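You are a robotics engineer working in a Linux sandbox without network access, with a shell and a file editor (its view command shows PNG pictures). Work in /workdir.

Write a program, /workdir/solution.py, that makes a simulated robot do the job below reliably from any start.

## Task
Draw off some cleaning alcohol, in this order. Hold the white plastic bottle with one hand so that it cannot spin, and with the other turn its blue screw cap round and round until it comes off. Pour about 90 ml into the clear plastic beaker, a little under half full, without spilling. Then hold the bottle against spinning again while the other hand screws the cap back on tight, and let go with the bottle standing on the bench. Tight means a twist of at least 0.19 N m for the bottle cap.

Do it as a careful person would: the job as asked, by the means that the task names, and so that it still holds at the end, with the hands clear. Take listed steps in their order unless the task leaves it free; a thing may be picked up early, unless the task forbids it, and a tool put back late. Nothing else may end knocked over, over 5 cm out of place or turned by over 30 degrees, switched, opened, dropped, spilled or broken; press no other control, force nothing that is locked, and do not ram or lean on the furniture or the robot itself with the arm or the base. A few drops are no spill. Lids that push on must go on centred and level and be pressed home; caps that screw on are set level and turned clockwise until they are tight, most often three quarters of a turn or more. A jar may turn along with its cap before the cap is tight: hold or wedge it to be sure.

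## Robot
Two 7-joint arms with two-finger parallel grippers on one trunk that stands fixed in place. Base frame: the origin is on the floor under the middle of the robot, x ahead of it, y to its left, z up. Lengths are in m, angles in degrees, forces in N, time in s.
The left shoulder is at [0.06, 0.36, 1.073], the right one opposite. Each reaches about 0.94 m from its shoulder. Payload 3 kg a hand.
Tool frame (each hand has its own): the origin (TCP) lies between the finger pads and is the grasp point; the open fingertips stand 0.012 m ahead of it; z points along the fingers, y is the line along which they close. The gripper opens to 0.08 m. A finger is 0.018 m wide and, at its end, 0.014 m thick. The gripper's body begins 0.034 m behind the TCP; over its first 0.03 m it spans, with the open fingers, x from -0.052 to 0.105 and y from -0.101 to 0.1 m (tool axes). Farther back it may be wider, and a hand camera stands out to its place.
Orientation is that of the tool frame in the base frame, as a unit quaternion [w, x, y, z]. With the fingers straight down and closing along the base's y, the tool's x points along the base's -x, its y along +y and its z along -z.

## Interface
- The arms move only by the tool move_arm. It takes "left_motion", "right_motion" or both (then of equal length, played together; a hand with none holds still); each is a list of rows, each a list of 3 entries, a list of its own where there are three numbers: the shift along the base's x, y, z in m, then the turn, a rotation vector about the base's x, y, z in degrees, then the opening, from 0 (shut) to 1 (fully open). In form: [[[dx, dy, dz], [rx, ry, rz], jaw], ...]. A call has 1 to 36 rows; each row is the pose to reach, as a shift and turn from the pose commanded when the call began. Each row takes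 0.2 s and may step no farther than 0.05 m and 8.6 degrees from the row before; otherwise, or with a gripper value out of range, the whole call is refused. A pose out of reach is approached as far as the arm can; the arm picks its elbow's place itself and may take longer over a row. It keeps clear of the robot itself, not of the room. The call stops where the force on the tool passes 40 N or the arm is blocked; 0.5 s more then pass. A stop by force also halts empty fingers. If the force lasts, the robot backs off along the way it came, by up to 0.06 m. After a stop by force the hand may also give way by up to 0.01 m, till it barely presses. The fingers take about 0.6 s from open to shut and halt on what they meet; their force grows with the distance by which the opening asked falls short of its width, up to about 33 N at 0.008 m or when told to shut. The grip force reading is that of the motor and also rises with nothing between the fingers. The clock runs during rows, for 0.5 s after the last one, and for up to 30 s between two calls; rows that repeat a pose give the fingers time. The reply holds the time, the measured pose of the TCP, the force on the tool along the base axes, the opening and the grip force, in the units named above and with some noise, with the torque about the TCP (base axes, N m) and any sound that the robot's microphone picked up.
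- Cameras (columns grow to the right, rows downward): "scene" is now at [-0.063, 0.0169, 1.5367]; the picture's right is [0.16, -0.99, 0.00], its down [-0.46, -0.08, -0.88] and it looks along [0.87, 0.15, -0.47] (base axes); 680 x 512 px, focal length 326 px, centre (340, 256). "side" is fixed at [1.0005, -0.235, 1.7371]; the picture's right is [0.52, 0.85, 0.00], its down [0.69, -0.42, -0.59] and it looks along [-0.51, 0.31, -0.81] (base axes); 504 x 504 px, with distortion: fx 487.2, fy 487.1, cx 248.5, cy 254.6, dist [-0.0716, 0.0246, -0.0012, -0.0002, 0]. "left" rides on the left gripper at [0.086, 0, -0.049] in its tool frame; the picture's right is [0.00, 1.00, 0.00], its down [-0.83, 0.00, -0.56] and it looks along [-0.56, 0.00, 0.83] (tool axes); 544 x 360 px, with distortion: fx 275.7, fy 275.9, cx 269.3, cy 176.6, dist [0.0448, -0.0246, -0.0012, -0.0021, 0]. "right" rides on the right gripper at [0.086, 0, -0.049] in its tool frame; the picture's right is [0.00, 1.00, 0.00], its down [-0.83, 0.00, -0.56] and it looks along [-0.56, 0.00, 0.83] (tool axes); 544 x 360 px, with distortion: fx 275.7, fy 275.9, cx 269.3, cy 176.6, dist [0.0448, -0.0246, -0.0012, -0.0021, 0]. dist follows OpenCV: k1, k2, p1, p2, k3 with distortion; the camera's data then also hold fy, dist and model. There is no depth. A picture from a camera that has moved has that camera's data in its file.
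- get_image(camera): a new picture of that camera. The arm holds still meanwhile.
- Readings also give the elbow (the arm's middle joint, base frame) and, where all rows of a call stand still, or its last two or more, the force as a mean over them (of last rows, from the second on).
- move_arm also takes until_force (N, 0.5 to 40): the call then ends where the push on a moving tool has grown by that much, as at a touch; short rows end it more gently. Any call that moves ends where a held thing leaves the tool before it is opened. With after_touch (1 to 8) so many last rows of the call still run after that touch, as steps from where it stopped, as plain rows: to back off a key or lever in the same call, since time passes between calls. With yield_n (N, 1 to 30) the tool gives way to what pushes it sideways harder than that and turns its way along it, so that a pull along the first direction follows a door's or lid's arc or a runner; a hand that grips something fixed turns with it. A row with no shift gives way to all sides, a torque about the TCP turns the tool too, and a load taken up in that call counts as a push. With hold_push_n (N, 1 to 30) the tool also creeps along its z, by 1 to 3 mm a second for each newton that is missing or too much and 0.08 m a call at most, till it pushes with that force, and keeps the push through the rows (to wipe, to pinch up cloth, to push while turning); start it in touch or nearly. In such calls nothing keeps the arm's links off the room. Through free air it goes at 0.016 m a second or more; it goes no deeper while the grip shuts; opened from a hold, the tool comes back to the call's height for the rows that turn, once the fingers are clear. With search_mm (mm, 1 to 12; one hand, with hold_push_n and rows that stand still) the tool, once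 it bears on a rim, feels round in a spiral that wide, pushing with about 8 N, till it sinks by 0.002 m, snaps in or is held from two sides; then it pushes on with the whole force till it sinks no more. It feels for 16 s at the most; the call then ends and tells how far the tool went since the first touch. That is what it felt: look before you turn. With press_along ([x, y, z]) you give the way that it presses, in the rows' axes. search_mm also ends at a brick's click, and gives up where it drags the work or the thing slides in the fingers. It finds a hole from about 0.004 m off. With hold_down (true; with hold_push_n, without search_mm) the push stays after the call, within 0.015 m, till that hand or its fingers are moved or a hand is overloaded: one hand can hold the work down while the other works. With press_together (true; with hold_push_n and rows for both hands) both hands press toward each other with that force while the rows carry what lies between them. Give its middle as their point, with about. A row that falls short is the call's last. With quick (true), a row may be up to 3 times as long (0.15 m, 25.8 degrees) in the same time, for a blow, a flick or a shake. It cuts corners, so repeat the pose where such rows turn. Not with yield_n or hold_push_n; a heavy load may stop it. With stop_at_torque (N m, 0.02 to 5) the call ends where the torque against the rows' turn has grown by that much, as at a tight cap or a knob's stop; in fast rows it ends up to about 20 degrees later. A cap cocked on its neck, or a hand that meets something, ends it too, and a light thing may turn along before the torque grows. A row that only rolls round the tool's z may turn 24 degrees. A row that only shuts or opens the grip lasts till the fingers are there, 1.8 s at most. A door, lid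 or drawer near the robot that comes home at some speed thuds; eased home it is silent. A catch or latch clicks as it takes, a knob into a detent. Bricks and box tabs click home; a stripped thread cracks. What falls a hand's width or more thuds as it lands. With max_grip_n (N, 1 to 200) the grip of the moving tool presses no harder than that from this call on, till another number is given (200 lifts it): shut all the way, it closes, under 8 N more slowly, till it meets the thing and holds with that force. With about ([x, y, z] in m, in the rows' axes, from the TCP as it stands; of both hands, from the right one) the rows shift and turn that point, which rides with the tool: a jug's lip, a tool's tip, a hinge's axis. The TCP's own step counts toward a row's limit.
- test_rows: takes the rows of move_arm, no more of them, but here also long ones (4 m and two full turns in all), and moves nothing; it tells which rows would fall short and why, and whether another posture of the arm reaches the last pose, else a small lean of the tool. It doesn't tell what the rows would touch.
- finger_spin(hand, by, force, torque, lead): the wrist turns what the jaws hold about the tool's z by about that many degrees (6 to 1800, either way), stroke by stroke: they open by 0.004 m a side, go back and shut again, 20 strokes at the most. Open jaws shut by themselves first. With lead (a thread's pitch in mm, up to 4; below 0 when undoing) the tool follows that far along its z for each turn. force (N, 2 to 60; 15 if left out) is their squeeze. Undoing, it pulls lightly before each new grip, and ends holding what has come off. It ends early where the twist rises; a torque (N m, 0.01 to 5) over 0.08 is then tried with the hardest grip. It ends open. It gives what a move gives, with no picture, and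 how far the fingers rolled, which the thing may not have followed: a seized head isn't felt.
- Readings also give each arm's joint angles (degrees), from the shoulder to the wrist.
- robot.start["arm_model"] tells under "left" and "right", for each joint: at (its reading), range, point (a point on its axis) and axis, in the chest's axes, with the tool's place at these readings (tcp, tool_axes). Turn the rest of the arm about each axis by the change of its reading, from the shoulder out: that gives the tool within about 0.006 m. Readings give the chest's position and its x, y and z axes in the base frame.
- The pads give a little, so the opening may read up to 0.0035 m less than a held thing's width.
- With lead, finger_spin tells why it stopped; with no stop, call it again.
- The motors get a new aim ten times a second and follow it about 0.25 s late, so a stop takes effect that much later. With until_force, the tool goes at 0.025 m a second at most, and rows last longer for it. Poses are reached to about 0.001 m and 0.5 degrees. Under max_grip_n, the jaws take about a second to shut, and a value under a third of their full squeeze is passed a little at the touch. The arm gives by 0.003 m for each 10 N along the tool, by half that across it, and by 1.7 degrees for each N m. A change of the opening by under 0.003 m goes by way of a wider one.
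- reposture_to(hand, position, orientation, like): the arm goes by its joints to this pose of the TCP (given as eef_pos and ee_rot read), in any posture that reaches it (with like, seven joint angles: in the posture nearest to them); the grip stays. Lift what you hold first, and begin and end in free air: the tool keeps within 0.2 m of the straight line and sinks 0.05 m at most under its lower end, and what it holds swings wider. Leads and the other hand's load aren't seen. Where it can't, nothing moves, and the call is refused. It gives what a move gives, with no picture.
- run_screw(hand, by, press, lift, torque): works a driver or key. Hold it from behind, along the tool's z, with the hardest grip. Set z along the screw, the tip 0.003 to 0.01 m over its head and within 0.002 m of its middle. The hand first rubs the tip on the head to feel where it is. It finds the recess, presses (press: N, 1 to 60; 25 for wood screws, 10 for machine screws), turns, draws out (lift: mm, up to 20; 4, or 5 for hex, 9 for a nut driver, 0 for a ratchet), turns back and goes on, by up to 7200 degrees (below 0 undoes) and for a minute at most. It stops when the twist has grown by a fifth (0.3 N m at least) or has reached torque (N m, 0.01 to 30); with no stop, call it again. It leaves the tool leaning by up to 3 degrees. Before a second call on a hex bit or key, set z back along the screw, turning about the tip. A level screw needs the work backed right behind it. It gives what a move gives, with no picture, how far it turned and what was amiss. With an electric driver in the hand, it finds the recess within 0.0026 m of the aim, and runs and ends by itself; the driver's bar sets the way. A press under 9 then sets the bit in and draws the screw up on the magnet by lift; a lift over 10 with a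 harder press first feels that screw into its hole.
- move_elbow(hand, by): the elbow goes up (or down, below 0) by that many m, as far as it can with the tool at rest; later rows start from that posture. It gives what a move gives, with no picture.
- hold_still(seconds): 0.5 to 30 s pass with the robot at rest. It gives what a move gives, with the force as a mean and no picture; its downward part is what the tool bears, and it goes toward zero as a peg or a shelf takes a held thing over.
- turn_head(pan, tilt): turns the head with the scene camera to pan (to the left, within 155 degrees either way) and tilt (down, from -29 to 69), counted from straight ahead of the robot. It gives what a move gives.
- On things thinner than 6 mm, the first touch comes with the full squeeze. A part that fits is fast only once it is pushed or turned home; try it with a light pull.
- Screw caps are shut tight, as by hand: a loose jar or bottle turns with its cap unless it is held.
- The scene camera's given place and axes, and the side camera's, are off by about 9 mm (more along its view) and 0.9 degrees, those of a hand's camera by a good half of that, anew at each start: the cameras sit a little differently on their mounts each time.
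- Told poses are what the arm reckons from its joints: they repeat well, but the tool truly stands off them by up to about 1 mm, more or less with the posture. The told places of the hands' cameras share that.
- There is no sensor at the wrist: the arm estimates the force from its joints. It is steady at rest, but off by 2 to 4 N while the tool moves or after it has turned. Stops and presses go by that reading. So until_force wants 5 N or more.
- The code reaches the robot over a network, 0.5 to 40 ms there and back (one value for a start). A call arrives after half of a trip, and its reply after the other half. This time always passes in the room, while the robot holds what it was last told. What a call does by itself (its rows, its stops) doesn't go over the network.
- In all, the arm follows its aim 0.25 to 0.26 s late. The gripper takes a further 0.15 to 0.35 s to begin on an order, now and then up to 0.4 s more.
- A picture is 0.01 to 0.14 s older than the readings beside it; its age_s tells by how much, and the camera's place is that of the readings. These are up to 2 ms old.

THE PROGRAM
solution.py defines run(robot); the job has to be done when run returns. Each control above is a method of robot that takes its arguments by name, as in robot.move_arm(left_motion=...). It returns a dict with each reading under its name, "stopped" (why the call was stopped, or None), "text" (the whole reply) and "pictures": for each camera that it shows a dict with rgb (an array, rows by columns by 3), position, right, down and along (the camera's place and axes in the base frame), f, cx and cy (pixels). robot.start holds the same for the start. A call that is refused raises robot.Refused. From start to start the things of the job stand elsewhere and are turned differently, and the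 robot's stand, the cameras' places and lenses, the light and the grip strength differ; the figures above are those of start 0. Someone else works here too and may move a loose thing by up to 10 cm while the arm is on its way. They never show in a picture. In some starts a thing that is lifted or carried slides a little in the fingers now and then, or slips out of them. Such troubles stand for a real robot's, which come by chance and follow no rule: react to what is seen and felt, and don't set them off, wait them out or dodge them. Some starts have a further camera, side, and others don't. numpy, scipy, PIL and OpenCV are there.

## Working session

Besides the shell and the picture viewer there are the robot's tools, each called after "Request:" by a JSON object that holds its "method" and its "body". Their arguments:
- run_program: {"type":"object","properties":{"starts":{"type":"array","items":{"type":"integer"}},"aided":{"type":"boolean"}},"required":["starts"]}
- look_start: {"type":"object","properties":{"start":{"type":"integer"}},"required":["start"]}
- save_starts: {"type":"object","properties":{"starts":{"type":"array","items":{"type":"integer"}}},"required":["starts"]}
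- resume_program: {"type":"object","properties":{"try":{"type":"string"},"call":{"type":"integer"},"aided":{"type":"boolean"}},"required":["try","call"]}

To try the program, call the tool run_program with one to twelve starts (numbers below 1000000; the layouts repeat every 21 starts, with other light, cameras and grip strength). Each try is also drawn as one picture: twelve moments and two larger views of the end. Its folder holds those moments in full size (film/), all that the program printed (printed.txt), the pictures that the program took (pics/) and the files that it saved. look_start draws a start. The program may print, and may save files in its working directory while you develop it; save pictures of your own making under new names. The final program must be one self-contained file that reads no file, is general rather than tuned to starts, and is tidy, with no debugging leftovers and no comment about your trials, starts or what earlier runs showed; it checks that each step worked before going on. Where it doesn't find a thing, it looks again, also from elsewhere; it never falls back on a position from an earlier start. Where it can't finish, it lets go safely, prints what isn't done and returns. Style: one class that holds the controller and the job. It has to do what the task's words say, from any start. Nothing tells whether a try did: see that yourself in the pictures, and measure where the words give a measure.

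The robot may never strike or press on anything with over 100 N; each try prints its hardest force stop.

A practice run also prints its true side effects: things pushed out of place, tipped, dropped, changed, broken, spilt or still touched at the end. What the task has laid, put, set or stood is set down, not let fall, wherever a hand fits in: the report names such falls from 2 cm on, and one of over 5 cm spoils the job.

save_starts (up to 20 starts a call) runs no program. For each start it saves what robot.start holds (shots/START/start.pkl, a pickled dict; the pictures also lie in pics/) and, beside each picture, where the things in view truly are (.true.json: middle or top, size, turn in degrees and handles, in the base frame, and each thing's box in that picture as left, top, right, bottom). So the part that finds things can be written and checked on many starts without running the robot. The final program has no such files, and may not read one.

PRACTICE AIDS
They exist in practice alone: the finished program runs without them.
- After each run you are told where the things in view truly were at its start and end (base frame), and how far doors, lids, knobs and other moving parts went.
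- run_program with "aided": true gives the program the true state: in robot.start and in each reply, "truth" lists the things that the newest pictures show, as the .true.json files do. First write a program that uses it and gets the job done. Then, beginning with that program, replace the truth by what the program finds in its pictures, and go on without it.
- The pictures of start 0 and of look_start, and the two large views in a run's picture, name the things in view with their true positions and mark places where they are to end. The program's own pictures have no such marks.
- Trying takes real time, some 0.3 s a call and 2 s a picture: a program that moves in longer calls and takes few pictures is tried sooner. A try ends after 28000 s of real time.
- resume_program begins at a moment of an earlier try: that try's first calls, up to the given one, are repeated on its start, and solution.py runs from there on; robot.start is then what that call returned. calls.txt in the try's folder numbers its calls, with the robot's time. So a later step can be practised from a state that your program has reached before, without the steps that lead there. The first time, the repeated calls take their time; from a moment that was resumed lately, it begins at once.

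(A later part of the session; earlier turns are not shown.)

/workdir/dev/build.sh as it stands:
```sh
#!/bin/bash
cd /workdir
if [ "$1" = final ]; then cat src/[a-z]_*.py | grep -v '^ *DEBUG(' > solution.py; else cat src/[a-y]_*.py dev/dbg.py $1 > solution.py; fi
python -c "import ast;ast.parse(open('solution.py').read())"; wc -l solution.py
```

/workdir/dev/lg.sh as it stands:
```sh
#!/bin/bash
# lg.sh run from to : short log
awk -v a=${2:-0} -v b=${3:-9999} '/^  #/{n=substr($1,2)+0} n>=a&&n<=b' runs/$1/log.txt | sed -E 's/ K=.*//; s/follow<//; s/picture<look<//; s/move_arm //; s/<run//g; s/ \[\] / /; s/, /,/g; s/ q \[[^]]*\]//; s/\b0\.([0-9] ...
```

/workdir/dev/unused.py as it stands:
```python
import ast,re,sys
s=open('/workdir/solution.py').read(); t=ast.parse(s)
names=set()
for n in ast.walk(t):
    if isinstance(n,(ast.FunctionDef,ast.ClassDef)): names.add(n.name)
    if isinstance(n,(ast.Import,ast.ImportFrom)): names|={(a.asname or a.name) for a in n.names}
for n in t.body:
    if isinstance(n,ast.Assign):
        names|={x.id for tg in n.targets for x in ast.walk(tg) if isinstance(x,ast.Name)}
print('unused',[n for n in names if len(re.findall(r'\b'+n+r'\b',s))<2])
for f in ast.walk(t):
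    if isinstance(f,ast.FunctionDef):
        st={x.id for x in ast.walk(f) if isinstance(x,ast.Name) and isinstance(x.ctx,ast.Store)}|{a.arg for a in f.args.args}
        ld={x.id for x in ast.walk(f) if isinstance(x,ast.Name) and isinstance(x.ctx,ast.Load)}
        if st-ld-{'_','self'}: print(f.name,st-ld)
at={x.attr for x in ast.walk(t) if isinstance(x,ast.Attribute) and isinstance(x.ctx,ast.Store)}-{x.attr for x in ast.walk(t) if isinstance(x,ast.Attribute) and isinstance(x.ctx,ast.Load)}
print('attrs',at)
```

```bash
cd /workdir && dev/lg.sh 044_start194 0 30 260 | sed -E 's/"stopped in row ([0-9]+)[^"]*"/STOP \1/'
```

```text
  #1 right jaws<clear_hands<<module> t 72.0 [.42,-.4003,1.2502] F [-1.2,.3,-2.1] w .08 B=[.76,.157,.979]/15 C=[.744,.166,1.046]/15
  #2 right jaws<clear_hands<<module> t 72.9 [.42,-.4003,1.2502] F [-1.1,.1,-2.1] w .08 B=[.76,.157,.979]/15 C=[.744,.166,1.046]/15
  #3 pic left see_in_hand<check_grip B=[.76,.157,.979]/15 C=[.744,.166,1.046]/15
in hand [-.2  3.  17.6] [-20.8   0. ] .25
in hand [29.1  7.2 -3.1] [-9.9 11.7] .6
SETBACK the bottle has slid in the fingers
  #4 right jaws<clear_hands<<module> t 79.5 [.4199,-.4003,1.2503] F [-1.2,.2,-2.4] w .08 B=[.759,.157,.979]/15 C=[.744,.166,1.046]/15
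  #5 right jaws<clear_hands<<module> t 80.4 [.4199,-.4003,1.2503] F [-1.1,.4,-2.3] w .08 B=[.759,.157,.979]/15 C=[.744,.166,1.046]/15
  #6 pic left see_in_hand<check_grip B=[.759,.157,.979]/15 C=[.744,.166,1.046]/15
in hand [28.8  7.1 -3. ] [-9.9 11.7] .59
  #7 left move<carry<set_down t 84.3 [.7542,.1672,1.0161] F [-.1,-.5,3.5] w .0573 B=[.758,.157,.992]/14 C=[.744,.166,1.059]/14
  #8 left move<carry<set_down t 85.2 [.7554,.1676,1.0194] F [-1.0,-1.8,3.1] w .0573 B=[.76,.158,.996]/15 C=[.745,.167,1.063]/15
  #9 pic left see_in_hand<check_grip B=[.76,.158,.996]/15 C=[.745,.167,1.063]/15
in hand [28.9  6.8 -2.7] [-9.9 11.7] .61
  #10 left move<carry<set_down t 90.2 [.7699,.1547,1.0204] F [-1.1,.6,3.3] w .0573 B=[.773,.147,.995]/4 C=[.77,.151,1.065]/4
  #11 left move<carry<set_down t 91.1 [.7713,.156,1.0198] F [-.5,-.4,3.1] w .0573 B=[.775,.148,.995]/4 C=[.772,.153,1.064]/4
  #12 pic left see_in_hand<check_grip B=[.775,.148,.995]/4 C=[.772,.153,1.064]/4
in hand [28.9  6.6 -2.5] [-9.8 11.7] .59
  #13 left move<set_down<stand_bottle_nearby t 94.0 [.7693,.1555,1.0081] F [-1.3,-.4,3.0] w .0573 B=[.773,.148,.983]/4 C=[.77,.152,1.053]/4
  #14 left move<set_down<stand_bottle_nearby t 94.9 [.7704,.1551,1.0092] F [-1.9,-.6,3.5] w .0573 B=[.773,.148,.984]/4 C=[.771,.152,1.054]/4
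  #15 left touch_down<set_down<stand_bottle_nearby t 98.4 [.7712,.1545,1.0019] F [2.3,.2,-1.4] w .0573 ["stopped in row 15 (left hand): the force on the tool changed by as much as was asked; the commanded pose now lies on the row's line,as far along as the too
  #16 left jaws<release<let_go<set_down t 99.7 [.7703,.1546,1.0019] F [1.9,.6,-1.5] w .0613 B=[.776,.144,.976]/0 C=[.776,.144,1.045]/0
  #17 left jaws<release<let_go<set_down t 101.0 [.7703,.1546,1.0019] F [1.9,.7,-1.2] w .0653 B=[.776,.144,.976]/0 C=[.776,.144,1.045]/0
  #18 left jaws<release<let_go<set_down t 102.1 [.7703,.1546,1.0019] F [1.9,.7,-1.3] w .08 B=[.776,.144,.976]/0 C=[.776,.144,1.045]/0
  #19 pic left see_in_hand<off_centre B=[.776,.144,.976]/0 C=[.776,.144,1.045]/0
in hand [30.  8.  5.] [-6.1 11.4] .55
  #20 left move<let_go<set_down t 106.4 [.7124,.217,1.0015] F [.9,-1.1,-1.4] w .08 B=[.776,.144,.976]/0 C=[.776,.144,1.045]/0
  #21 pic left let_go<set_down B=[.776,.144,.976]/0 C=[.776,.144,1.045]/0
  #22 left move<rise<let_go t 109.2 [.7118,.2166,1.1852] F [1.3,-1.5,-1.3] w .08 B=[.776,.144,.976]/0 C=[.776,.144,1.045]/0
confirm bottle [.7741 .1494 .9049] .4373
  #23 reposture_to left travel<park<clear_hands t 110.8 [.6261,.2128,1.2448] F [2.7,1.2,-2.0] w .08 B=[.776,.144,.976]/0 C=[.776,.144,1.045]/0
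  #24 reposture_to left travel<park<clear_hands t 112.4 [.5244,.271,1.2427] F [2.0,.8,-4.1] w .08 B=[.776,.144,.976]/0 C=[.776,.144,1.045]/0
  #25 reposture_to left travel<park<clear_hands t 114.0 [.4199,.4002,1.2504] F [1.6,.9,-5.8] w .08 B=[.776,.144,.976]/0
```

```bash
cd /workdir && dev/build.sh final && wc -l solution.py && md5sum solution.py && awk 'length>120' solution.py | head; python dev/unused.py; grep -n "DEBUG\|open(\|truth\|pickle" solution.py | head; cat dev/fuzz.py | head -60
```

```text
1515 solution.py
1515 solution.py
dddf5c2c56edc1f0981fe34b5f57cf39  solution.py
unused ['__init__']
attrs {'white', 'haze'}
import os
os.environ['OMP_NUM_THREADS']=os.environ['OPENBLAS_NUM_THREADS']='1'
import sys,traceback
ARGS=sys.argv[1:]; __name__='x'
exec(open('/workdir/dev/fake.py').read())
cv2.setNumThreads(1)
LOG=[]
def DEBUG(*a):
    if a[0]=='SETBACK': LOG.append('SETBACK '+str(a[1]))
def who(): return '<'.join(f.name for f in traceback.extract_stack()[::-1] if f.filename.endswith('f_job.py'))
class World(Fake):
    def init(s,j,rng,p):
        s.j=j; s.rng=rng; s.p=p; s.left=3; s.bench=j.bench; s.beaker=j.place['beaker'].copy()
        s.B=(j.place['bottle'].copy(),UP); s.cap='on'; s.hold={h:None for h in SIDE}; s.w={h:0.08 for h in SIDE}; s.ml=0; s.tight=True; s.bad=set()
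    def fault(s,k=1):
        if s.left and s.rng.random()<s.p*k:
            s.left-=1; LOG.append('inject '+who()); return True
    def flag(s,m):
        key=m.split(' ')[0]+who()
        if key not in s.bad: s.bad.add(key); LOG.append('!! '+m+' '+who())
    def P(s,h): p,R=forward(s.arm[h],s.q[h])[:2]; return p[0],R[0]
    def capfoot(s): return s.B[0]+CAP_SEAT*s.B[1] if isinstance(s.cap,str) else s.cap
    def out(s,stop=None):
        o=Fake.out(s,stop)
        for h in SIDE: o[h+'_gripper_width']=s.w[h]
        return o
    def step(s,h,jaw=None):
        p,R=s.P(h); H=s.hold[h]
        if H and H[0]=='B': s.B=(p+R@H[1],R@H[2])
        if H and H[0]=='C':
            c=p+R@H[1]
            if not isinstance(s.cap,str): s.cap=c
            elif np.linalg.norm(c-s.capfoot())>0.008:
                if s.tight: s.flag('pull-tight-cap')
                s.cap=c
        if jaw is not None:
            if H and jaw>s.w[h]+0.001:
                s.hold[h]=None
                if H[0]=='B':
                    if s.B[0][2]>s.bench+0.012 or s.B[1][2]<0.9: s.flag(f'drop-bottle {s.B[0][2]-s.bench:.3f} {s.B[1][2]:.2f}')
                    s.B=(at_height(s.B[0],s.bench),UP)
                elif not isinstance(s.cap,str):
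                    if np.linalg.norm(s.cap-s.B[0]-CAP_SEAT*UP)<0.01: s.cap='on'
                    else:
                        if s.cap[2]>s.bench+0.02: s.flag(f'drop-cap {s.cap[2]-s.bench:.3f}')
                        s.cap=at_height(s.cap,s.bench)
            if not s.hold[h]:
                s.w[h]=jaw
                if jaw<0.03 and np.linalg.norm(p-s.capfoot()-CAP_GRIP*UP)<0.012: s.hold[h]=('C',R.T@(s.capfoot()-p)); s.w[h]=0.0305
                elif jaw<0.056 and apart(p,s.B[0])<0.015 and p[2]<s.bench+0.1: s.hold[h]=('B',R.T@(s.B[0]-p),R.T@s.B[1]); s.w[h]=0.0565
        tilt=np.degrees(np.arccos(min(1,s.B[1][2])))
        if not isinstance(s.cap,str) and (tilt-82.3)*9.7>s.ml:
            s.ml=(tilt-82.3)*9.7
            if apart(s.B[0]+0.147*s.B[1],s.beaker)>0.015: s.flag('spill')
        c,r=arm_balls(s.arm[h],s.q[h],gripper_balls(s.w[h])); o=OTHER[h]
        oc,orr=arm_balls(s.arm[o],s.q[o],gripper_balls(s.w[o]))
        g=gap_between(c,r,oc[0],orr)[0]
        if g<-0.012: s.flag(f'arms {g:.3f}')
        c=c[0]; held=s.hold[h] and s.hold[h][0]=='B'
        bb=s.B[0]+np.outer([.029,.055,.08,.098],s.B[1])
```

```bash
cd /workdir && diff dev/final_a.py solution.py
```

```text
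47c47
< CAP_LIE = np.array([0, 0, CAP_GRIP + CAP_SEAT - RING_HEIGHT, -np.pi / 2])  # of a bottle thought under the held cap
---
> CAP_LIE = np.array([0, 0, CAP_GRIP + CAP_SEAT - RING_HEIGHT, -np.pi / 2, 0])  # of a bottle thought under the held cap
55a56
> STRAY = 0.10  # how far someone else may move a thing
383c384
<     steps = np.array([0.003, 0.001, 0.003, min(0.06, np.ptp(guesses[:, 3]))])
---
>     steps = np.r_[0.003, 0.001, 0.003, np.minimum(0.06, np.ptp(guesses[:, 3:], 0))]
564,566c565,567
<     """A held bottle's axis at this height, from its lie: the ring's place in the tool frame and its lean."""
<     lean = lie[..., 3]
<     return lie[..., :3] + (height - RING_HEIGHT) * np.stack([np.cos(lean), 0 * lean, np.sin(lean)], -1)
---
>     """A held bottle's axis at this height. Its lie is the ring's place in the tool frame, its lean and its cant."""
>     lean, cant = lie[..., 3], lie[..., 4]  # along the fingers, and toward one of them
>     return lie[..., :3] + (height - RING_HEIGHT) * unit(np.stack([np.cos(lean), np.tan(cant), np.sin(lean)], -1))
570c571
<     return np.array([RING_HEIGHT - grip_height, 0, 0, 0])
---
>     return np.array([RING_HEIGHT - grip_height, 0, 0, 0, 0])
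602a604
>         self.doubt = {}  # how far from these places the things may be that have gone missing
731c733
<         self.place = {}
---
>         self.place, self.doubt = {}, {}
751a754,760
>     def in_plain_view(self, name, view):
>         """Tells whether a thing's place is in the picture, with neither the fingers nor the other arm before it."""
>         points, other = shell(THINGS[name].part, self.place[name]), OTHER[view.hand]
>         lines = np.linspace(points, view.position, 12, axis=1)
>         past_arm = gap_between(lines, 0.005, *self.balls_of(other, self.posture(other))) > 0
>         return np.mean(past_arm & (sample(view, view.hidden.astype(np.float32), points) == 0)) > 0.9
> 
760,762c769,770
<             if moved:
<                 self.place[name] = foot
<             if moved or not may_be_hidden:
---
>             if moved or not may_be_hidden or self.in_plain_view(name, view):
>                 self.doubt[name] = STRAY
796,797c804,805
<     def see_in_hand(self, hand, parts, expected, guesses):
<         """The lie of the held parts as the camera of their hand sees it."""
---
>     def see_in_hand(self, hand, parts, expected, *searches):
>         """The lie of the held parts as the camera of their hand sees it. The searches are tried till one fits well."""
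800c808,811
<         lie, fit = held_lie(view, parts, expected, guesses)
---
>         for guesses in searches:
>             lie, fit = held_lie(view, parts, expected, guesses)
>             if fit > 0.4:
>                 break
813,814c824,826
<         slides = choices(np.arange(grip.height - 0.125, 0.0091, 0.003), [0],
<                          np.arange(-0.018, 0.0331, 0.003), np.arange(-4, 5) * 0.09)
---
>         down, out = np.arange(grip.height - 0.125, 0.0091, 0.003), np.arange(-0.018, 0.0331, 0.003)
>         slid = grip.first_seen + choices(down, [0], out, np.arange(-4, 5) * 0.09, [0])
>         canted = np.vstack([slid + [0, 0.04 * cant, 0, 0, cant] for cant in (-0.2, -0.1, 0, 0.1, 0.2)])
816,817c828,829
<         grip.lie = self.see_in_hand(grip.hand, self.bottle_parts(), grip.lie + bias, grip.first_seen + slides) - bias
<         if np.any(np.abs(grip.lie - grip.known_lie) > [0.015, 0.008, 0.009, 0.14]):
---
>         grip.lie = self.see_in_hand(grip.hand, self.bottle_parts(), grip.lie + bias, slid, canted) - bias
>         if np.any(np.abs(grip.lie - grip.known_lie) > [0.015, 0.008, 0.009, 0.14, 0.14]):
821,822c833,834
<     def clings(self, hand):
<         """Tells whether the bottle is seen to have gone along with one of the opened fingers."""
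---
>     def off_centre(self, hand):
>         """How far toward one of the opened fingers the bottle is seen to stand."""
824,825c836,837
<         standing = np.r_[(self.bench + RING_HEIGHT - position[2]) * axes[2], np.arcsin(axes[2, 2])]
<         shifts = choices([-0.003, 0, 0.003], np.arange(-0.014, 0.0141, 0.002), np.arange(-0.021, 0.0211, 0.003), [0])
---
>         standing = np.r_[(self.bench + RING_HEIGHT - position[2]) * axes[2], np.arcsin(axes[2, [2, 1]])]
>         shifts = choices([-0.003, 0, 0.003], np.arange(-7, 8) * 0.002, np.arange(-7, 8) * 0.003, [0], [0])
827,828c839,840
<             return abs(self.see_in_hand(hand, self.bottle_parts(), standing, standing + shifts)[1]) > 0.007
<         return False
---
>             return self.see_in_hand(hand, self.bottle_parts(), standing, standing + shifts)[1] - standing[1]
>         return 0.0
836c848
<         prisms += [(apart(points, foot) - THINGS[name].radius, THINGS[name].height)
---
>         prisms += [(apart(points, foot) - THINGS[name].radius - self.doubt.get(name, 0), THINGS[name].height)
899c911
<         lean = np.degrees(lie[3])
---
>         lean, cant = np.degrees(lie[3:])
901c913
<         axes = aim(bearing, kept - lean)
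---
>         axes = aim(bearing, kept - lean, -cant)
1080c1092
<         guesses = lie + choices(near, near / 3, near, [0])
---
>         guesses = lie + choices(near, near / 3, near, [0], [0])
1108,1109c1120,1124
<         """Opens the fingers little by little. A pad that clings to the bottle is freed by a light pinch."""
<         for pinch in (3, 3, 6, 12, 3, 3):
---
>         """Opens the fingers little by little, till the bottle stands clear of both.
> 
>         A pad that clings to the bottle is freed by a light pinch; if that doesn't do, the hand follows the bottle.
>         """
>         for again, pinch in enumerate((3, 3, 6, 12, 3, 3)):
1113c1128,1129
<             if not self.clings(hand):
---
>             aside = self.off_centre(hand)
>             if abs(aside) < 0.007:
1115a1132,1134
>             if again:
>                 position, axes = self.pose(hand)
>                 self.move(hand, (position + aside / 2 * heading(bearing_of(axes[:, 1])), axes), pace=0.25)
1290c1309
<         first_seen = self.see_in_hand(hand, HELD_CAP, CAP_LIE, CAP_LIE + choices(near, near / 3, near, [0]))
---
>         first_seen = self.see_in_hand(hand, HELD_CAP, CAP_LIE, CAP_LIE + choices(near, near / 3, near, [0], [0]))
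1300c1319
<         guesses = first_seen + choices(near, [0], near, near * 30)
---
>         guesses = first_seen + choices(near, [0], near, near * 30, [0])
1302c1321
<         if not self.holds(hand, 0.032) or np.any(np.abs(slide) > [0.007, 0.004, 0.009, 0.12]):
---
>         if not self.holds(hand, 0.032) or np.any(np.abs(slide[:4]) > [0.007, 0.004, 0.009, 0.12]):
1423,1424c1442,1444
<         foot, axis = stance(self.pose(hand), grip.lie)
<         below = at_height(self.pose(hand)[0], self.bench)
---
>         position, axes = self.pose(hand)
>         foot, axis = stance((position, axes), grip.lie)
>         below = at_height(position, self.bench)
1426c1446
<             self.touch_down(hand, max(foot[2] - self.bench, 0) + 0.003)
---
>             self.touch_down(hand, position[2] - self.bench - HOLD_HEIGHT + 0.003)
1428a1449,1450
>         if self.doubt:
>             self.carry((position + (self.bench + LIFTS[-1] - foot[2]) * UP, axes))
1433a1456,1457
>         if not plans:
>             self.doubt = {name: doubt / 2 for name, doubt in self.doubt.items()}
```

```bash
cd /workdir && cp solution.py dev/final_b.py && nproc && (timeout 500 python dev/fuzz.py 1 2 3 > /tmp/fz1.txt 2>&1 &  timeout 500 python dev/fuzz.py 4 5 6 > /tmp/fz2.txt 2>&1 & wait); cut -c1-220 /tmp/fz1.txt | tail -40; cut -c1-220 /tmp/fz2.txt | tail -40
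```

```text
2
   !! CRASH    self.pour()
    ~~~~~~~~~^^
  File "/workdir/src/f_job.py", line 828, in pour
    self.carry(*plan.path[1:3], watcher=watcher)
    ~~~~~~~~~~^^^^^^^^^^^^^^^^^^^^^^^^^^^^^^^^^^
  File "/workdir/src/f_job.py", line 524, in carry
    self.check_grip()
    ~~~~~~~~~~~~~~~^^
  File "/workdir/src/f_job.py", line 245, in check_grip
    grip.lie = self.see_in_hand(grip.hand, self.bottle_parts(), grip.lie + bias, slid, canted) - bias
               ~~~~~~~~~~~~~~~~^^^^^^^^^^^^^^^^^^^^^^^^^^^^^^^^^^^^^^^^^^^^^^^^^^^^^^^^^^^^^^^
TypeError: K.see_in_hand() takes 5 positional arguments but 6 were given

seed 2 start11 ml 0 faults 0 BAD
   !! CRASH elf.pose(hand), self.grip.lie, plan.foot, plan.bearing, plan.lift)[1:3])
    ~~~~~~~~~~^^^^^^^^^^^^^^^^^^^^^^^^^^^^^^^^^^^^^^^^^^^^^^^^^^^^^^^^^^^^^^^^^^^^^^^^^^^^^^^^^^^^^^^^^^^
  File "/workdir/src/f_job.py", line 524, in carry
    self.check_grip()
    ~~~~~~~~~~~~~~~^^
  File "/workdir/src/f_job.py", line 245, in check_grip
    grip.lie = self.see_in_hand(grip.hand, self.bottle_parts(), grip.lie + bias, slid, canted) - bias
               ~~~~~~~~~~~~~~~~^^^^^^^^^^^^^^^^^^^^^^^^^^^^^^^^^^^^^^^^^^^^^^^^^^^^^^^^^^^^^^^
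TypeError: K.see_in_hand() takes 5 positional arguments but 6 were given

seed 3 start12 ml 0 faults 1 BAD
   inject take_bottle<hold_for_capping<uncap<run
   SETBACK injected
   !! CRASH    self.pour()
    ~~~~~~~~~^^
  File "/workdir/src/f_job.py", line 828, in pour
    self.carry(*plan.path[1:3], watcher=watcher)
    ~~~~~~~~~~^^^^^^^^^^^^^^^^^^^^^^^^^^^^^^^^^^
  File "/workdir/src/f_job.py", line 524, in carry
    self.check_grip()
    ~~~~~~~~~~~~~~~^^
  File "/workdir/src/f_job.py", line 245, in check_grip
    grip.lie = self.see_in_hand(grip.hand, self.bottle_parts(), grip.lie + bias, slid, canted) - bias
               ~~~~~~~~~~~~~~~~^^^^^^^^^^^^^^^^^^^^^^^^^^^^^^^^^^^^^^^^^^^^^^^^^^^^^^^^^^^^^^^
TypeError: K.see_in_hand() takes 5 positional arguments but 6 were given

   !! CRASH elf.pose(hand), self.grip.lie, plan.foot, plan.bearing, plan.lift)[1:3])
    ~~~~~~~~~~^^^^^^^^^^^^^^^^^^^^^^^^^^^^^^^^^^^^^^^^^^^^^^^^^^^^^^^^^^^^^^^^^^^^^^^^^^^^^^^^^^^^^^^^^^^
  File "/workdir/src/f_job.py", line 524, in carry
    self.check_grip()
    ~~~~~~~~~~~~~~~^^
  File "/workdir/src/f_job.py", line 245, in check_grip
    grip.lie = self.see_in_hand(grip.hand, self.bottle_parts(), grip.lie + bias, slid, canted) - bias
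               ~~~~~~~~~~~~~~~~^^^^^^^^^^^^^^^^^^^^^^^^^^^^^^^^^^^^^^^^^^^^^^^^^^^^^^^^^^^^^^^
TypeError: K.see_in_hand() takes 5 positional arguments but 6 were given

seed 5 start2 ml 0 faults 3 BAD
   inject follow<move<sight<uncap<run
   SETBACK the left hand didn't get there (blocked)
   inject travel<pour<run
   SETBACK no
   inject travel<take_bottle<hold_for_pouring<pour<run
   !! CRASH    self.pour()
    ~~~~~~~~~^^
  File "/workdir/src/f_job.py", line 828, in pour
    self.carry(*plan.path[1:3], watcher=watcher)
    ~~~~~~~~~~^^^^^^^^^^^^^^^^^^^^^^^^^^^^^^^^^^
  File "/workdir/src/f_job.py", line 524, in carry
    self.check_grip()
    ~~~~~~~~~~~~~~~^^
  File "/workdir/src/f_job.py", line 245, in check_grip
    grip.lie = self.see_in_hand(grip.hand, self.bottle_parts(), grip.lie + bias, slid, canted) - bias
               ~~~~~~~~~~~~~~~~^^^^^^^^^^^^^^^^^^^^^^^^^^^^^^^^^^^^^^^^^^^^^^^^^^^^^^^^^^^^^^^
TypeError: K.see_in_hand() takes 5 positional arguments but 6 were given

seed 6 start29 ml 0 faults 0 BAD
   !! CRASH elf.pose(hand), self.grip.lie, plan.foot, plan.bearing, plan.lift)[1:3])
    ~~~~~~~~~~^^^^^^^^^^^^^^^^^^^^^^^^^^^^^^^^^^^^^^^^^^^^^^^^^^^^^^^^^^^^^^^^^^^^^^^^^^^^^^^^^^^^^^^^^^^
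  File "/workdir/src/f_job.py", line 524, in carry
    self.check_grip()
    ~~~~~~~~~~~~~~~^^
  File "/workdir/src/f_job.py", line 245, in check_grip
    grip.lie = self.see_in_hand(grip.hand, self.bottle_parts(), grip.lie + bias, slid, canted) - bias
               ~~~~~~~~~~~~~~~~^^^^^^^^^^^^^^^^^^^^^^^^^^^^^^^^^^^^^^^^^^^^^^^^^^^^^^^^^^^^^^^
TypeError: K.see_in_hand() takes 5 positional arguments but 6 were given
```

```bash
cd /workdir && sed -n 60,140p dev/fuzz.py
```

```text
        bb=s.B[0]+np.outer([.029,.055,.08,.098],s.B[1])
        if held: c=np.vstack([c,bb]); r=np.r_[r,[.029]*4]
        else:
            g=gap_between(c[None],r,bb,[.029]*4)[0]
            if g<-0.005: s.flag(f'hit-bottle {g:.3f}')
        g=(np.hypot(np.maximum(apart(c,s.beaker)-0.031,0),np.maximum(c[:,2]-s.bench-0.08,0))-r).min()
        if g<-0.001: s.flag(f'hit-beaker {g:.3f}')
        on=s.j.to_edge[map_cell(c)]>0; g=(c[:,2]-r-s.bench)[on].min(initial=1)
        if g<-0.004: s.flag(f'hit-bench {g:.3f}')
        if held: return s.B[0][2]<s.bench-0.0005
        if s.hold[h]:
            f=p+R@s.hold[h][1]; return f[2]<s.bench or (apart(f,s.B[0])<0.02 and f[2]<s.bench+CAP_SEAT+0.004)
    def move_arm(s,left_motion=None,right_motion=None,**kw):
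        h='left' if left_motion else 'right'; p,R=forward(s.arm[h],s.q[h])[:2]; lp,lr=np.zeros(3),np.eye(3); rows=left_motion or right_motion
        stop=s.rng.integers(len(rows)) if np.any(rows[-1][0]) and not kw and s.fault(0.5) else -1
        for k,(d,r,j) in enumerate(rows):
            if k==stop: return s.out('blocked')
            M=Rotation.from_rotvec(r,degrees=True).as_matrix()
            if np.linalg.norm(d-lp)>0.05 or np.degrees(np.linalg.norm(turn_between(lr,M)))>(8.6 if np.linalg.norm(d-lp)>1e-6 else 24): s.flag('row'); raise s.Refused('row')
            lp,lr=np.array(d),M
            s.q[h]=solve(s.arm[h],s.q[h],p+d,M@R,3); s.t+=0.2
            if s.step(h,j*0.08) and 'until_force' in kw: return s.out('touch')
        return s.out()
    def reposture_to(s,hand,position,orientation,like):
        if s.fault(0.3): raise s.Refused('no')
        if s.hold[hand]: s.flag('travel-holding')
        q0=s.q[hand]; q=solve(s.arm[hand],np.radians([like]),np.array(position),Rotation.from_quat(np.roll(orientation,-1)).as_matrix(),10)
        for k in np.linspace(0,1,7)[1:]: s.q[hand]=q0+(q-q0)*k; s.step(hand)
        return s.out()
    def finger_spin(s,hand,by,**kw):
        if not (s.hold[OTHER[hand]] and isinstance(s.cap,str)): s.flag('spin-wrong')
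        if s.fault(2): raise s.Refused('no')
        s.q[hand][0,6]=np.radians(s.rng.uniform(-195,100)); s.tight=by>0; p,R=s.P(hand)
        s.hold[hand]=('C',R.T@(s.capfoot()-p)) if by<0 else None; s.w[hand]=0.0305 if by<0 else 0.04
        return s.out('it has come off' if by<0 else 'torque asked')
class K(J):
    def holds(s,*a): return AlcoholJob.holds(s,*a) and not s.robot.fault()
    def chk(s,k=1):
        if s.robot.fault(k): raise RuntimeError('injected')
    def confirm(s,*a,**k): s.chk()
    def check_seat(s,v): s.chk(5)
    def confirm_cap(s,h): s.chk(2)
    def sight(s,*a): r=J.sight(s,*a); s.chk(2); return r
    def see_in_hand(s,h,parts,e,g): s.chk(); return e
    def poured_ml(s,h): s.chk(); s.most_seen_ml=s.robot.ml; return s.robot.ml
    def survey(s,shift):
        for hand in SIDE:
            for number, pose in enumerate(SURVEY):
                position, axes = mirrored(hand, pose); (s.move if number else s.travel)(hand, (position + shift, axes))
        w=s.robot; s.place={}; s.chk(); s.capped=isinstance(w.cap,str); s.place={'bottle':w.B[0].copy(),'beaker':w.beaker}
        if not s.capped: s.place['cap']=w.cap.copy()
runs=sorted(glob.glob('runs/015_*/map.pkl'))
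for seed in map(int,ARGS):
    LOG.clear(); run=runs[seed%len(runs)][:-8]; j=setup(run); j.__class__=K; w=j.robot; w.__class__=World; w.init(j,np.random.default_rng(seed),[0.006,0.012,0.02][seed%3])
    print_=print; print=lambda *a:LOG.append(' '.join(a)) if not a[0].startswith('Setback') else None
    try: j.run()
    except Exception: LOG.append('!! CRASH '+traceback.format_exc()[-600:])
    print=print_
    ok=LOG[-1].startswith('Done') and w.tight and 83<w.ml<97 and not any(l.startswith('!!') for l in LOG)
    print(f'seed {seed} {run[9:]} ml {w.ml:.0f} faults {3-w.left}', 'ok' if ok else 'BAD\n   '+'\n   '.join(list(dict.fromkeys(LOG))[:14]),flush=True)
```

```bash
cd /workdir && sed -i 's/def see_in_hand(s,h,parts,e,g)/def see_in_hand(s,h,parts,e,*g)/' dev/fuzz.py && grep -n "see_in_hand" dev/*.py | grep def; (timeout 400 python dev/fuzz.py 1 2 3 7 > /tmp/fz1.txt 2>&1 &  timeout 400 python dev/fuzz.py 4 5 6 8 > /tmp/fz2.txt 2>&1 & wait); cut -c1-220 /tmp/fz1.txt | tail -40; cut -c1-220 /tmp/fz2.txt | tail -40
```

```text
dev/fake.py:37:    def see_in_hand(s,h,parts,e,g): s.pics+=1; return upright_lie(s.grip.height) if len(parts)>3 else CAP_LIE
dev/final_a.py:796:    def see_in_hand(self, hand, parts, expected, guesses):
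dev/final_b.py:804:    def see_in_hand(self, hand, parts, expected, *searches):
dev/fuzz.py:103:    def see_in_hand(s,h,parts,e,*g): s.chk(); return e
dev/fuzz2.py:110:    def see_in_hand(s,h,parts,e,g): s.chk(); return e
dev/fuzz3.py:103:    def see_in_hand(s,h,parts,e,g): s.chk(); return e
dev/fuzz4.py:107:    def see_in_hand(s,h,parts,e,g): s.chk(); return e
seed 1 start1 ml 90 faults 1 ok
seed 2 start11 ml 90 faults 3 ok
seed 3 start12 ml 90 faults 3 ok
seed 7 start3 ml 90 faults 3 ok
seed 4 start16 ml 91 faults 3 ok
seed 5 start2 ml 90 faults 3 ok
seed 6 start29 ml 90 faults 0 ok
seed 8 start4 ml 90 faults 1 ok
```

Request:
{"method": "run_program", "body": {"starts": [203,204,205,206,207,208,209,210,211,212,213,214]}}

```text
start 203: the program ran to its end; ended at 445 s after 228 calls; force stops 0; side effects: none; picture: runs/045_start203/film.png
truly, at the start (base frame, m): isopropanol bottle middle [0.664, 0.297, 0.976], turned -141.0 degrees; plastic beaker middle [0.797, -0.107, 0.942], turned -139.0 degrees; bottle cap middle [0.664, 0.297, 1.045], turned -141.0 degrees
truly, at the end (base frame, m): isopropanol bottle middle [0.665, 0.299, 0.976], turned -139.0 degrees; plastic beaker middle [0.797, -0.107, 0.942], turned -139.0 degrees; bottle cap middle [0.665, 0.299, 1.046], turned -55.0 degrees; parts scale tare button middle [0.662, -0.305, 0.921], slid to -0.0 (shut 0.0, open 0.002)
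truly, parts that move: left rework bench drawer slides from 0 (shut) to 415 (open) mm: 0 at the start, 0 to 0 on the way, 0 at the end; parts scale tare button slides from 0 (shut) to 2 (open) mm: -0 at the start, -0 to -0 on the way, -0 at the end
Done: about 94 ml are in the beaker and the cap is tight.

start 204: the program ran to its end; ended at 454 s after 229 calls; force stops 0; side effects: none; picture: runs/045_start204/film.png
truly, at the start (base frame, m): isopropanol bottle middle [0.629, 0.296, 0.976], turned -132.0 degrees; plastic beaker middle [0.835, -0.03, 0.942], turned 6.0 degrees; bottle cap middle [0.629, 0.296, 1.045], turned -132.0 degrees; parts scale tare button middle [0.712, -0.255, 0.921], slid to -0.0 (shut 0.0, open 0.002); parts scale middle [0.798, -0.2, 0.911], turned -90.0 degrees
truly, at the end (base frame, m): isopropanol bottle middle [0.63, 0.296, 0.976], turned -133.0 degrees; plastic beaker middle [0.835, -0.03, 0.942], turned 6.0 degrees; bottle cap middle [0.63, 0.296, 1.046], turned 14.0 degrees
truly, parts that move: parts scale tare button slides from 0 (shut) to 2 (open) mm: -0 at the start, -0 to -0 on the way, -0 at the end; left rework bench drawer slides from 0 (shut) to 415 (open) mm: 0 at the start, 0 to 0 on the way, 0 at the end; right rework bench drawer slides from 0 (shut) to 415 (open) mm: 0 at the start, 0 to 0 on the way, 0 at the end
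Done: about 92 ml are in the beaker and the cap is tight.

start 205: the program ran to its end; ended at 618 s after 334 calls; force stops 0; side effects: none; picture: runs/045_start205/film.png
truly, at the start (base frame, m): isopropanol bottle middle [0.776, -0.051, 0.976], turned -49.0 degrees; plastic beaker middle [0.955, -0.205, 0.942], turned -179.0 degrees; bottle cap middle [0.776, -0.051, 1.045], turned -49.0 degrees; parts scale tare button middle [0.662, -0.305, 0.921], slid to -0.0 (shut 0.0, open 0.002); parts scale middle [0.748, -0.25, 0.911], turned -90.0 degrees
truly, at the end (base frame, m): isopropanol bottle middle [0.65, 0.025, 0.976], turned -49.0 degrees; plastic beaker middle [0.955, -0.205, 0.942], turned -179.0 degrees; parts scale tare button middle [0.662, -0.305, 0.921], slid to -0.0 (shut 0.0, open 0.002)
truly, parts that move: parts scale tare button slides from 0 (shut) to 2 (open) mm: -0 at the start, -0 to -0 on the way, -0 at the end; left rework bench drawer slides from 0 (shut) to 415 (open) mm: 0 at the start, 0 to 0 on the way, 0 at the end; right rework bench drawer slides from 0 (shut) to 415 (open) mm: 0 at the start, 0 to 0 on the way, 0 at the end
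Setback: the left hand didn't get there (stopped in row 13 (left hand): the held thing left the tool; the commanded pose is now the measured one)
Done: about 93 ml are in the beaker and the cap is tight.

start 206: the program ran to its end; ended at 608 s after 318 calls; force stops 0; side effects: none; picture: runs/045_start206/film.png
truly, at the start (base frame, m): isopropanol bottle middle [0.878, 0.113, 0.976], turned -80.0 degrees; plastic beaker middle [0.768, -0.042, 0.942], turned 98.0 degrees; parts scale tare button middle [0.762, -0.305, 0.921], slid to -0.0 (shut 0.0, open 0.002); bottle cap middle [0.878, 0.113, 1.045], turned -80.0 degrees
truly, at the end (base frame, m): isopropanol bottle middle [0.727, 0.182, 0.976], turned -98.0 degrees; plastic beaker middle [0.768, -0.042, 0.942], turned 98.0 degrees; bottle cap middle [0.727, 0.182, 1.046], turned 92.0 degrees
truly, parts that move: parts scale tare button slides from 0 (shut) to 2 (open) mm: -0 at the start, -0 to -0 on the way, -0 at the end; left rework bench drawer slides from 0 (shut) to 415 (open) mm: 0 at the start, 0 to 0 on the way, 0 at the end
Setback: the bottle has slid in the fingers
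Setback: the bottle has slid in the fingers
Done: about 88 ml are in the beaker and the cap is tight.

start 207: the program ran to its end; ended at 489 s after 258 calls; force stops 0; side effects: none; picture: runs/045_start207/film.png
truly, at the start (base frame, m): isopropanol bottle middle [0.792, 0.237, 0.976], turned 49.0 degrees; plastic beaker middle [0.79, -0.065, 0.942], turned -11.0 degrees; bottle cap middle [0.792, 0.237, 1.045], turned 49.0 degrees
truly, at the end (base frame, m): isopropanol bottle middle [0.7, 0.223, 0.976], turned 56.0 degrees; plastic beaker middle [0.79, -0.065, 0.942], turned -11.0 degrees; bottle cap middle [0.7, 0.223, 1.046], turned -166.0 degrees
truly, parts that move: left rework bench drawer slides from 0 (shut) to 415 (open) mm: 0 at the start, 0 to 0 on the way, 0 at the end; parts scale tare button slides from 0 (shut) to 2 (open) mm: -0 at the start, -0 to -0 on the way, -0 at the end
Done: about 89 ml are in the beaker and the cap is tight.

start 208: the program ran to its end; ended at 467 s after 229 calls; force stops 0; side effects: none; picture: runs/045_start208/film.png
truly, at the start (base frame, m): isopropanol bottle middle [0.724, 0.234, 0.976], turned 9.0 degrees; plastic beaker middle [0.682, 0.055, 0.942], turned -77.0 degrees; bottle cap middle [0.724, 0.234, 1.045], turned 9.0 degrees
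truly, at the end (base frame, m): isopropanol bottle middle [0.726, 0.235, 0.976], turned 9.0 degrees; plastic beaker middle [0.682, 0.055, 0.942], turned -77.0 degrees; bottle cap middle [0.726, 0.235, 1.046], turned -176.0 degrees
truly, parts that move: left rework bench drawer slides from 0 (shut) to 415 (open) mm: 0 at the start, 0 to 0 on the way, 0 at the end; parts scale tare button slides from 0 (shut) to 2 (open) mm: -0 at the start, -0 to -0 on the way, -0 at the end
Done: about 93 ml are in the beaker and the cap is tight.

start 209: the program ran to its end; ended at 449 s after 218 calls; force stops 0; side effects: none; picture: runs/045_start209/film.png
truly, at the start (base frame, m): isopropanol bottle middle [0.707, 0.057, 0.976], turned -180.0 degrees; plastic beaker middle [0.828, -0.001, 0.942], turned -85.0 degrees; bottle cap middle [0.707, 0.057, 1.045], turned -180.0 degrees; parts scale tare button middle [0.662, -0.255, 0.921], slid to -0.0 (shut 0.0, open 0.002); parts scale middle [0.748, -0.2, 0.911], turned -90.0 degrees
truly, at the end (base frame, m): isopropanol bottle middle [0.708, 0.057, 0.976], turned 177.0 degrees; plastic beaker middle [0.828, -0.001, 0.942], turned -85.0 degrees; parts scale tare button middle [0.662, -0.255, 0.921], slid to -0.0 (shut 0.0, open 0.002)
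truly, parts that move: parts scale tare button slides from 0 (shut) to 2 (open) mm: -0 at the start, -0 to -0 on the way, -0 at the end; left rework bench drawer slides from 0 (shut) to 415 (open) mm: 0 at the start, 0 to 0 on the way, 0 at the end; right rework bench drawer slides from 0 (shut) to 415 (open) mm: 0 at the start, 0 to 0 on the way, 0 at the end
Done: about 88 ml are in the beaker and the cap is tight.

start 210: the program ran to its end; ended at 463 s after 231 calls; force stops 0; side effects: none; picture: runs/045_start210/film.png
truly, at the start (base frame, m): isopropanol bottle middle [0.61, 0.19, 0.976], turned 91.0 degrees; plastic beaker middle [0.827, -0.106, 0.942], turned -100.0 degrees; bottle cap middle [0.61, 0.19, 1.045], turned 91.0 degrees
truly, at the end (base frame, m): isopropanol bottle middle [0.611, 0.189, 0.976], turned 96.0 degrees; plastic beaker middle [0.827, -0.106, 0.942], turned -100.0 degrees; bottle cap middle [0.611, 0.189, 1.046], turned -103.0 degrees; parts scale tare button middle [0.662, -0.305, 0.921], slid to -0.0 (shut 0.0, open 0.002)
truly, parts that move: left rework bench drawer slides from 0 (shut) to 415 (open) mm: 0 at the start, 0 to 0 on the way, 0 at the end; parts scale tare button slides from 0 (shut) to 2 (open) mm: -0 at the start, -0 to -0 on the way, -0 at the end; right rework bench drawer slides from 0 (shut) to 415 (open) mm: 0 at the start, 0 to 0 on the way, 0 at the end
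Done: about 92 ml are in the beaker and the cap is tight.

start 211: the program ran to its end; ended at 467 s after 241 calls; force stops 0; side effects: none; picture: runs/045_start211/film.png
truly, at the start (base frame, m): isopropanol bottle middle [0.637, 0.166, 0.976], turned 14.0 degrees; plastic beaker middle [0.913, -0.151, 0.942], turned 69.0 degrees; bottle cap middle [0.637, 0.166, 1.045], turned 14.0 degrees; parts scale tare button middle [0.662, -0.255, 0.921], slid to -0.0 (shut 0.0, open 0.002); parts scale middle [0.748, -0.2, 0.911], turned -90.0 degrees
truly, at the end (base frame, m): isopropanol bottle middle [0.633, 0.164, 0.976], turned 6.0 degrees; plastic beaker middle [0.913, -0.151, 0.942], turned 69.0 degrees; bottle cap middle [0.633, 0.164, 1.046], turned 160.0 degrees; parts scale tare button middle [0.662, -0.255, 0.921], slid to -0.0 (shut 0.0, open 0.002)
truly, parts that move: parts scale tare button slides from 0 (shut) to 2 (open) mm: -0 at the start, -0 to -0 on the way, -0 at the end; left rework bench drawer slides from 0 (shut) to 415 (open) mm: 0 at the start, 0 to 0 on the way, 0 at the end; right rework bench drawer slides from 0 (shut) to 415 (open) mm: 0 at the start, 0 to 0 on the way, 0 at the end
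Done: about 94 ml are in the beaker and the cap is tight.

start 212: the program ran to its end; ended at 735 s after 389 calls; force stops 0; side effects: none; picture: runs/045_start212/film.png
truly, at the start (base frame, m): isopropanol bottle middle [0.73, 0.112, 0.976], turned 101.0 degrees; plastic beaker middle [0.879, -0.091, 0.942], turned 96.0 degrees; bottle cap middle [0.73, 0.112, 1.045], turned 101.0 degrees; parts scale middle [0.748, -0.3, 0.911], turned -90.0 degrees; parts scale tare button middle [0.662, -0.355, 0.921], slid to -0.0 (shut 0.0, open 0.002)
truly, at the end (base frame, m): isopropanol bottle middle [0.701, 0.117, 0.976], turned 107.0 degrees; plastic beaker middle [0.879, -0.091, 0.942], turned 96.0 degrees; parts scale tare button middle [0.662, -0.355, 0.921], slid to -0.0 (shut 0.0, open 0.002); bottle cap middle [0.701, 0.117, 1.046], turned -156.0 degrees
truly, parts that move: parts scale tare button slides from 0 (shut) to 2 (open) mm: -0 at the start, -0 to -0 on the way, -0 at the end; left rework bench drawer slides from 0 (shut) to 415 (open) mm: 0 at the start, 0 to 0 on the way, 0 at the end
Setback: the bottle has slid in the fingers
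Setback: the bottle has slid in the fingers
Done: about 93 ml are in the beaker and the cap is tight.

start 213: the program ran to its end; ended at 565 s after 290 calls; force stops 0; side effects: none; picture: runs/045_start213/film.png
truly, at the start (base frame, m): isopropanol bottle middle [0.799, 0.237, 0.976], turned -3.0 degrees; plastic beaker middle [0.909, -0.097, 0.942], turned 120.0 degrees; bottle cap middle [0.799, 0.237, 1.045], turned -3.0 degrees; parts scale tare button middle [0.712, -0.305, 0.921], slid to -0.0 (shut 0.0, open 0.002); parts scale middle [0.798, -0.25, 0.911], turned -90.0 degrees
truly, at the end (base frame, m): isopropanol bottle middle [0.724, 0.202, 0.976], turned -5.0 degrees; plastic beaker middle [0.909, -0.097, 0.942], turned 120.0 degrees; bottle cap middle [0.724, 0.202, 1.046], turned 110.0 degrees
truly, parts that move: parts scale tare button slides from 0 (shut) to 2 (open) mm: -0 at the start, -0 to -0 on the way, -0 at the end; left rework bench drawer slides from 0 (shut) to 415 (open) mm: 0 at the start, 0 to 0 on the way, 0 at the end; right rework bench drawer slides from 0 (shut) to 415 (open) mm: 0 at the start, 0 to 0 on the way, 0 at the end
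Done: about 93 ml are in the beaker and the cap is tight.

start 214: the program ran to its end; ended at 519 s after 269 calls; force stops 0; side effects: none; picture: runs/045_start214/film.png
truly, at the start (base frame, m): isopropanol bottle middle [0.764, 0.064, 0.976], turned -169.0 degrees; plastic beaker middle [0.957, 0.177, 0.942], turned 97.0 degrees; bottle cap middle [0.764, 0.064, 1.045], turned -169.0 degrees
truly, at the end (base frame, m): isopropanol bottle middle [0.68, -0.028, 0.976], turned -176.0 degrees; plastic beaker middle [0.957, 0.177, 0.942], turned 97.0 degrees
truly, parts that move: left rework bench drawer slides from 0 (shut) to 415 (open) mm: 0 at the start, 0 to 0 on the way, 0 at the end; parts scale tare button slides from 0 (shut) to 2 (open) mm: -0 at the start, -0 to -0 on the way, -0 at the end; right rework bench drawer slides from 0 (shut) to 415 (open) mm: 0 at the start, 0 to 0 on the way, 0 at the end
Done: about 94 ml are in the beaker and the cap is tight.
```

```bash
cd /workdir && python dev/ends.py 045 <<EOF
203 0.665 0.299 0.797 -0.107
204 0.63 0.296 0.835 -0.03
205 0.65 0.025 0.955 -0.205
206 0.727 0.182 0.768 -0.042
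207 0.7 0.223 0.79 -0.065
208 0.726 0.235 0.682 0.055
209 0.708 0.057 0.828 -0.001
210 0.611 0.189 0.827 -0.106
211 0.633 0.164 0.913 -0.151
212 0.701 0.117 0.879 -0.091
213 0.724 0.202 0.909 -0.097
214 0.68 -0.028 0.957 0.177
EOF
cat dev/ends.py; grep -n "left the tool\|thud\|sound" runs/045_start205/calls.txt | head
```

```text
import sys,glob,json,cv2,numpy as np
sys.path.insert(0,'/workdir'); import importlib.util
spec=importlib.util.spec_from_file_location('S','/workdir/dev/final_a.py'); S=importlib.util.module_from_spec(spec); spec.loader.exec_module(S)
def tile(run,K,B):
    fs=sorted(glob.glob(f'/workdir/runs/{run}/pics/*_[lr]*.json'),key=lambda f:int(f.split('/')[-1].split('_')[0])); out=[]
    def load(f):
        d=json.load(open(f)); im=cv2.imread(f[:-4]+'png'); d['rgb']=im[...,::-1]; return S.make_view('x',d),im
    V=[(f,json.load(open(f))) for f in fs]
    K=np.array([*K,0.902]); B=np.array([*B,0.902])
    same=[i for i in range(len(V)) if sum(np.linalg.norm(np.subtract(V[i][1]['position'],V[k][1]['position']))<1e-3 for k in range(max(0,i-6),i))>=3]
    for f,c,h in ((V[same[-1]][0],K+[0,0,.04],.06),(V[-1][0],B+[0,0,.125],.04)):
        v,im=load(f); u,w=S.project(v,c); r=h*v.lens[0,0]/((c-v.position)@v.axes[2]); k=130/r
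        M=np.array([[k,0,130-k*u],[0,k,130-k*w]],float); t=cv2.warpAffine(im,M,(260,260),flags=cv2.INTER_CUBIC)
        if h==.06:
            t=cv2.normalize(t,None,0,255,cv2.NORM_MINMAX)
            to=S.unit((v.position-K)*[1,1,0])
            for ml in (70,90,110):
                a,b=S.project(v,K+0.029*to+[0,0,S.BEAKER_FLOOR+ml/S.ML_PER_METRE]); p=(M@[a,b,1]).astype(int); cv2.circle(t,tuple(p.tolist()),2,(0,0,255) if ml==90 else (0,255,255),-1)
        cv2.putText(t,run[9:]+' '+f.split('/')[-1][:3],(4,16),0,.5,(0,255,255),1); out.append(t)
    return np.hstack(out)
T=[tile(f'{sys.argv[1]}_start{a[0]}',list(map(float,a[3:5])),list(map(float,a[1:3]))) for a in map(str.split,sys.stdin)]
while len(T)%3: T.append(T[0]*0)
cv2.imwrite('/workdir/dev/v.png',np.vstack([np.hstack(T[i:i+3]) for i in range(0,len(T),3)]))
```

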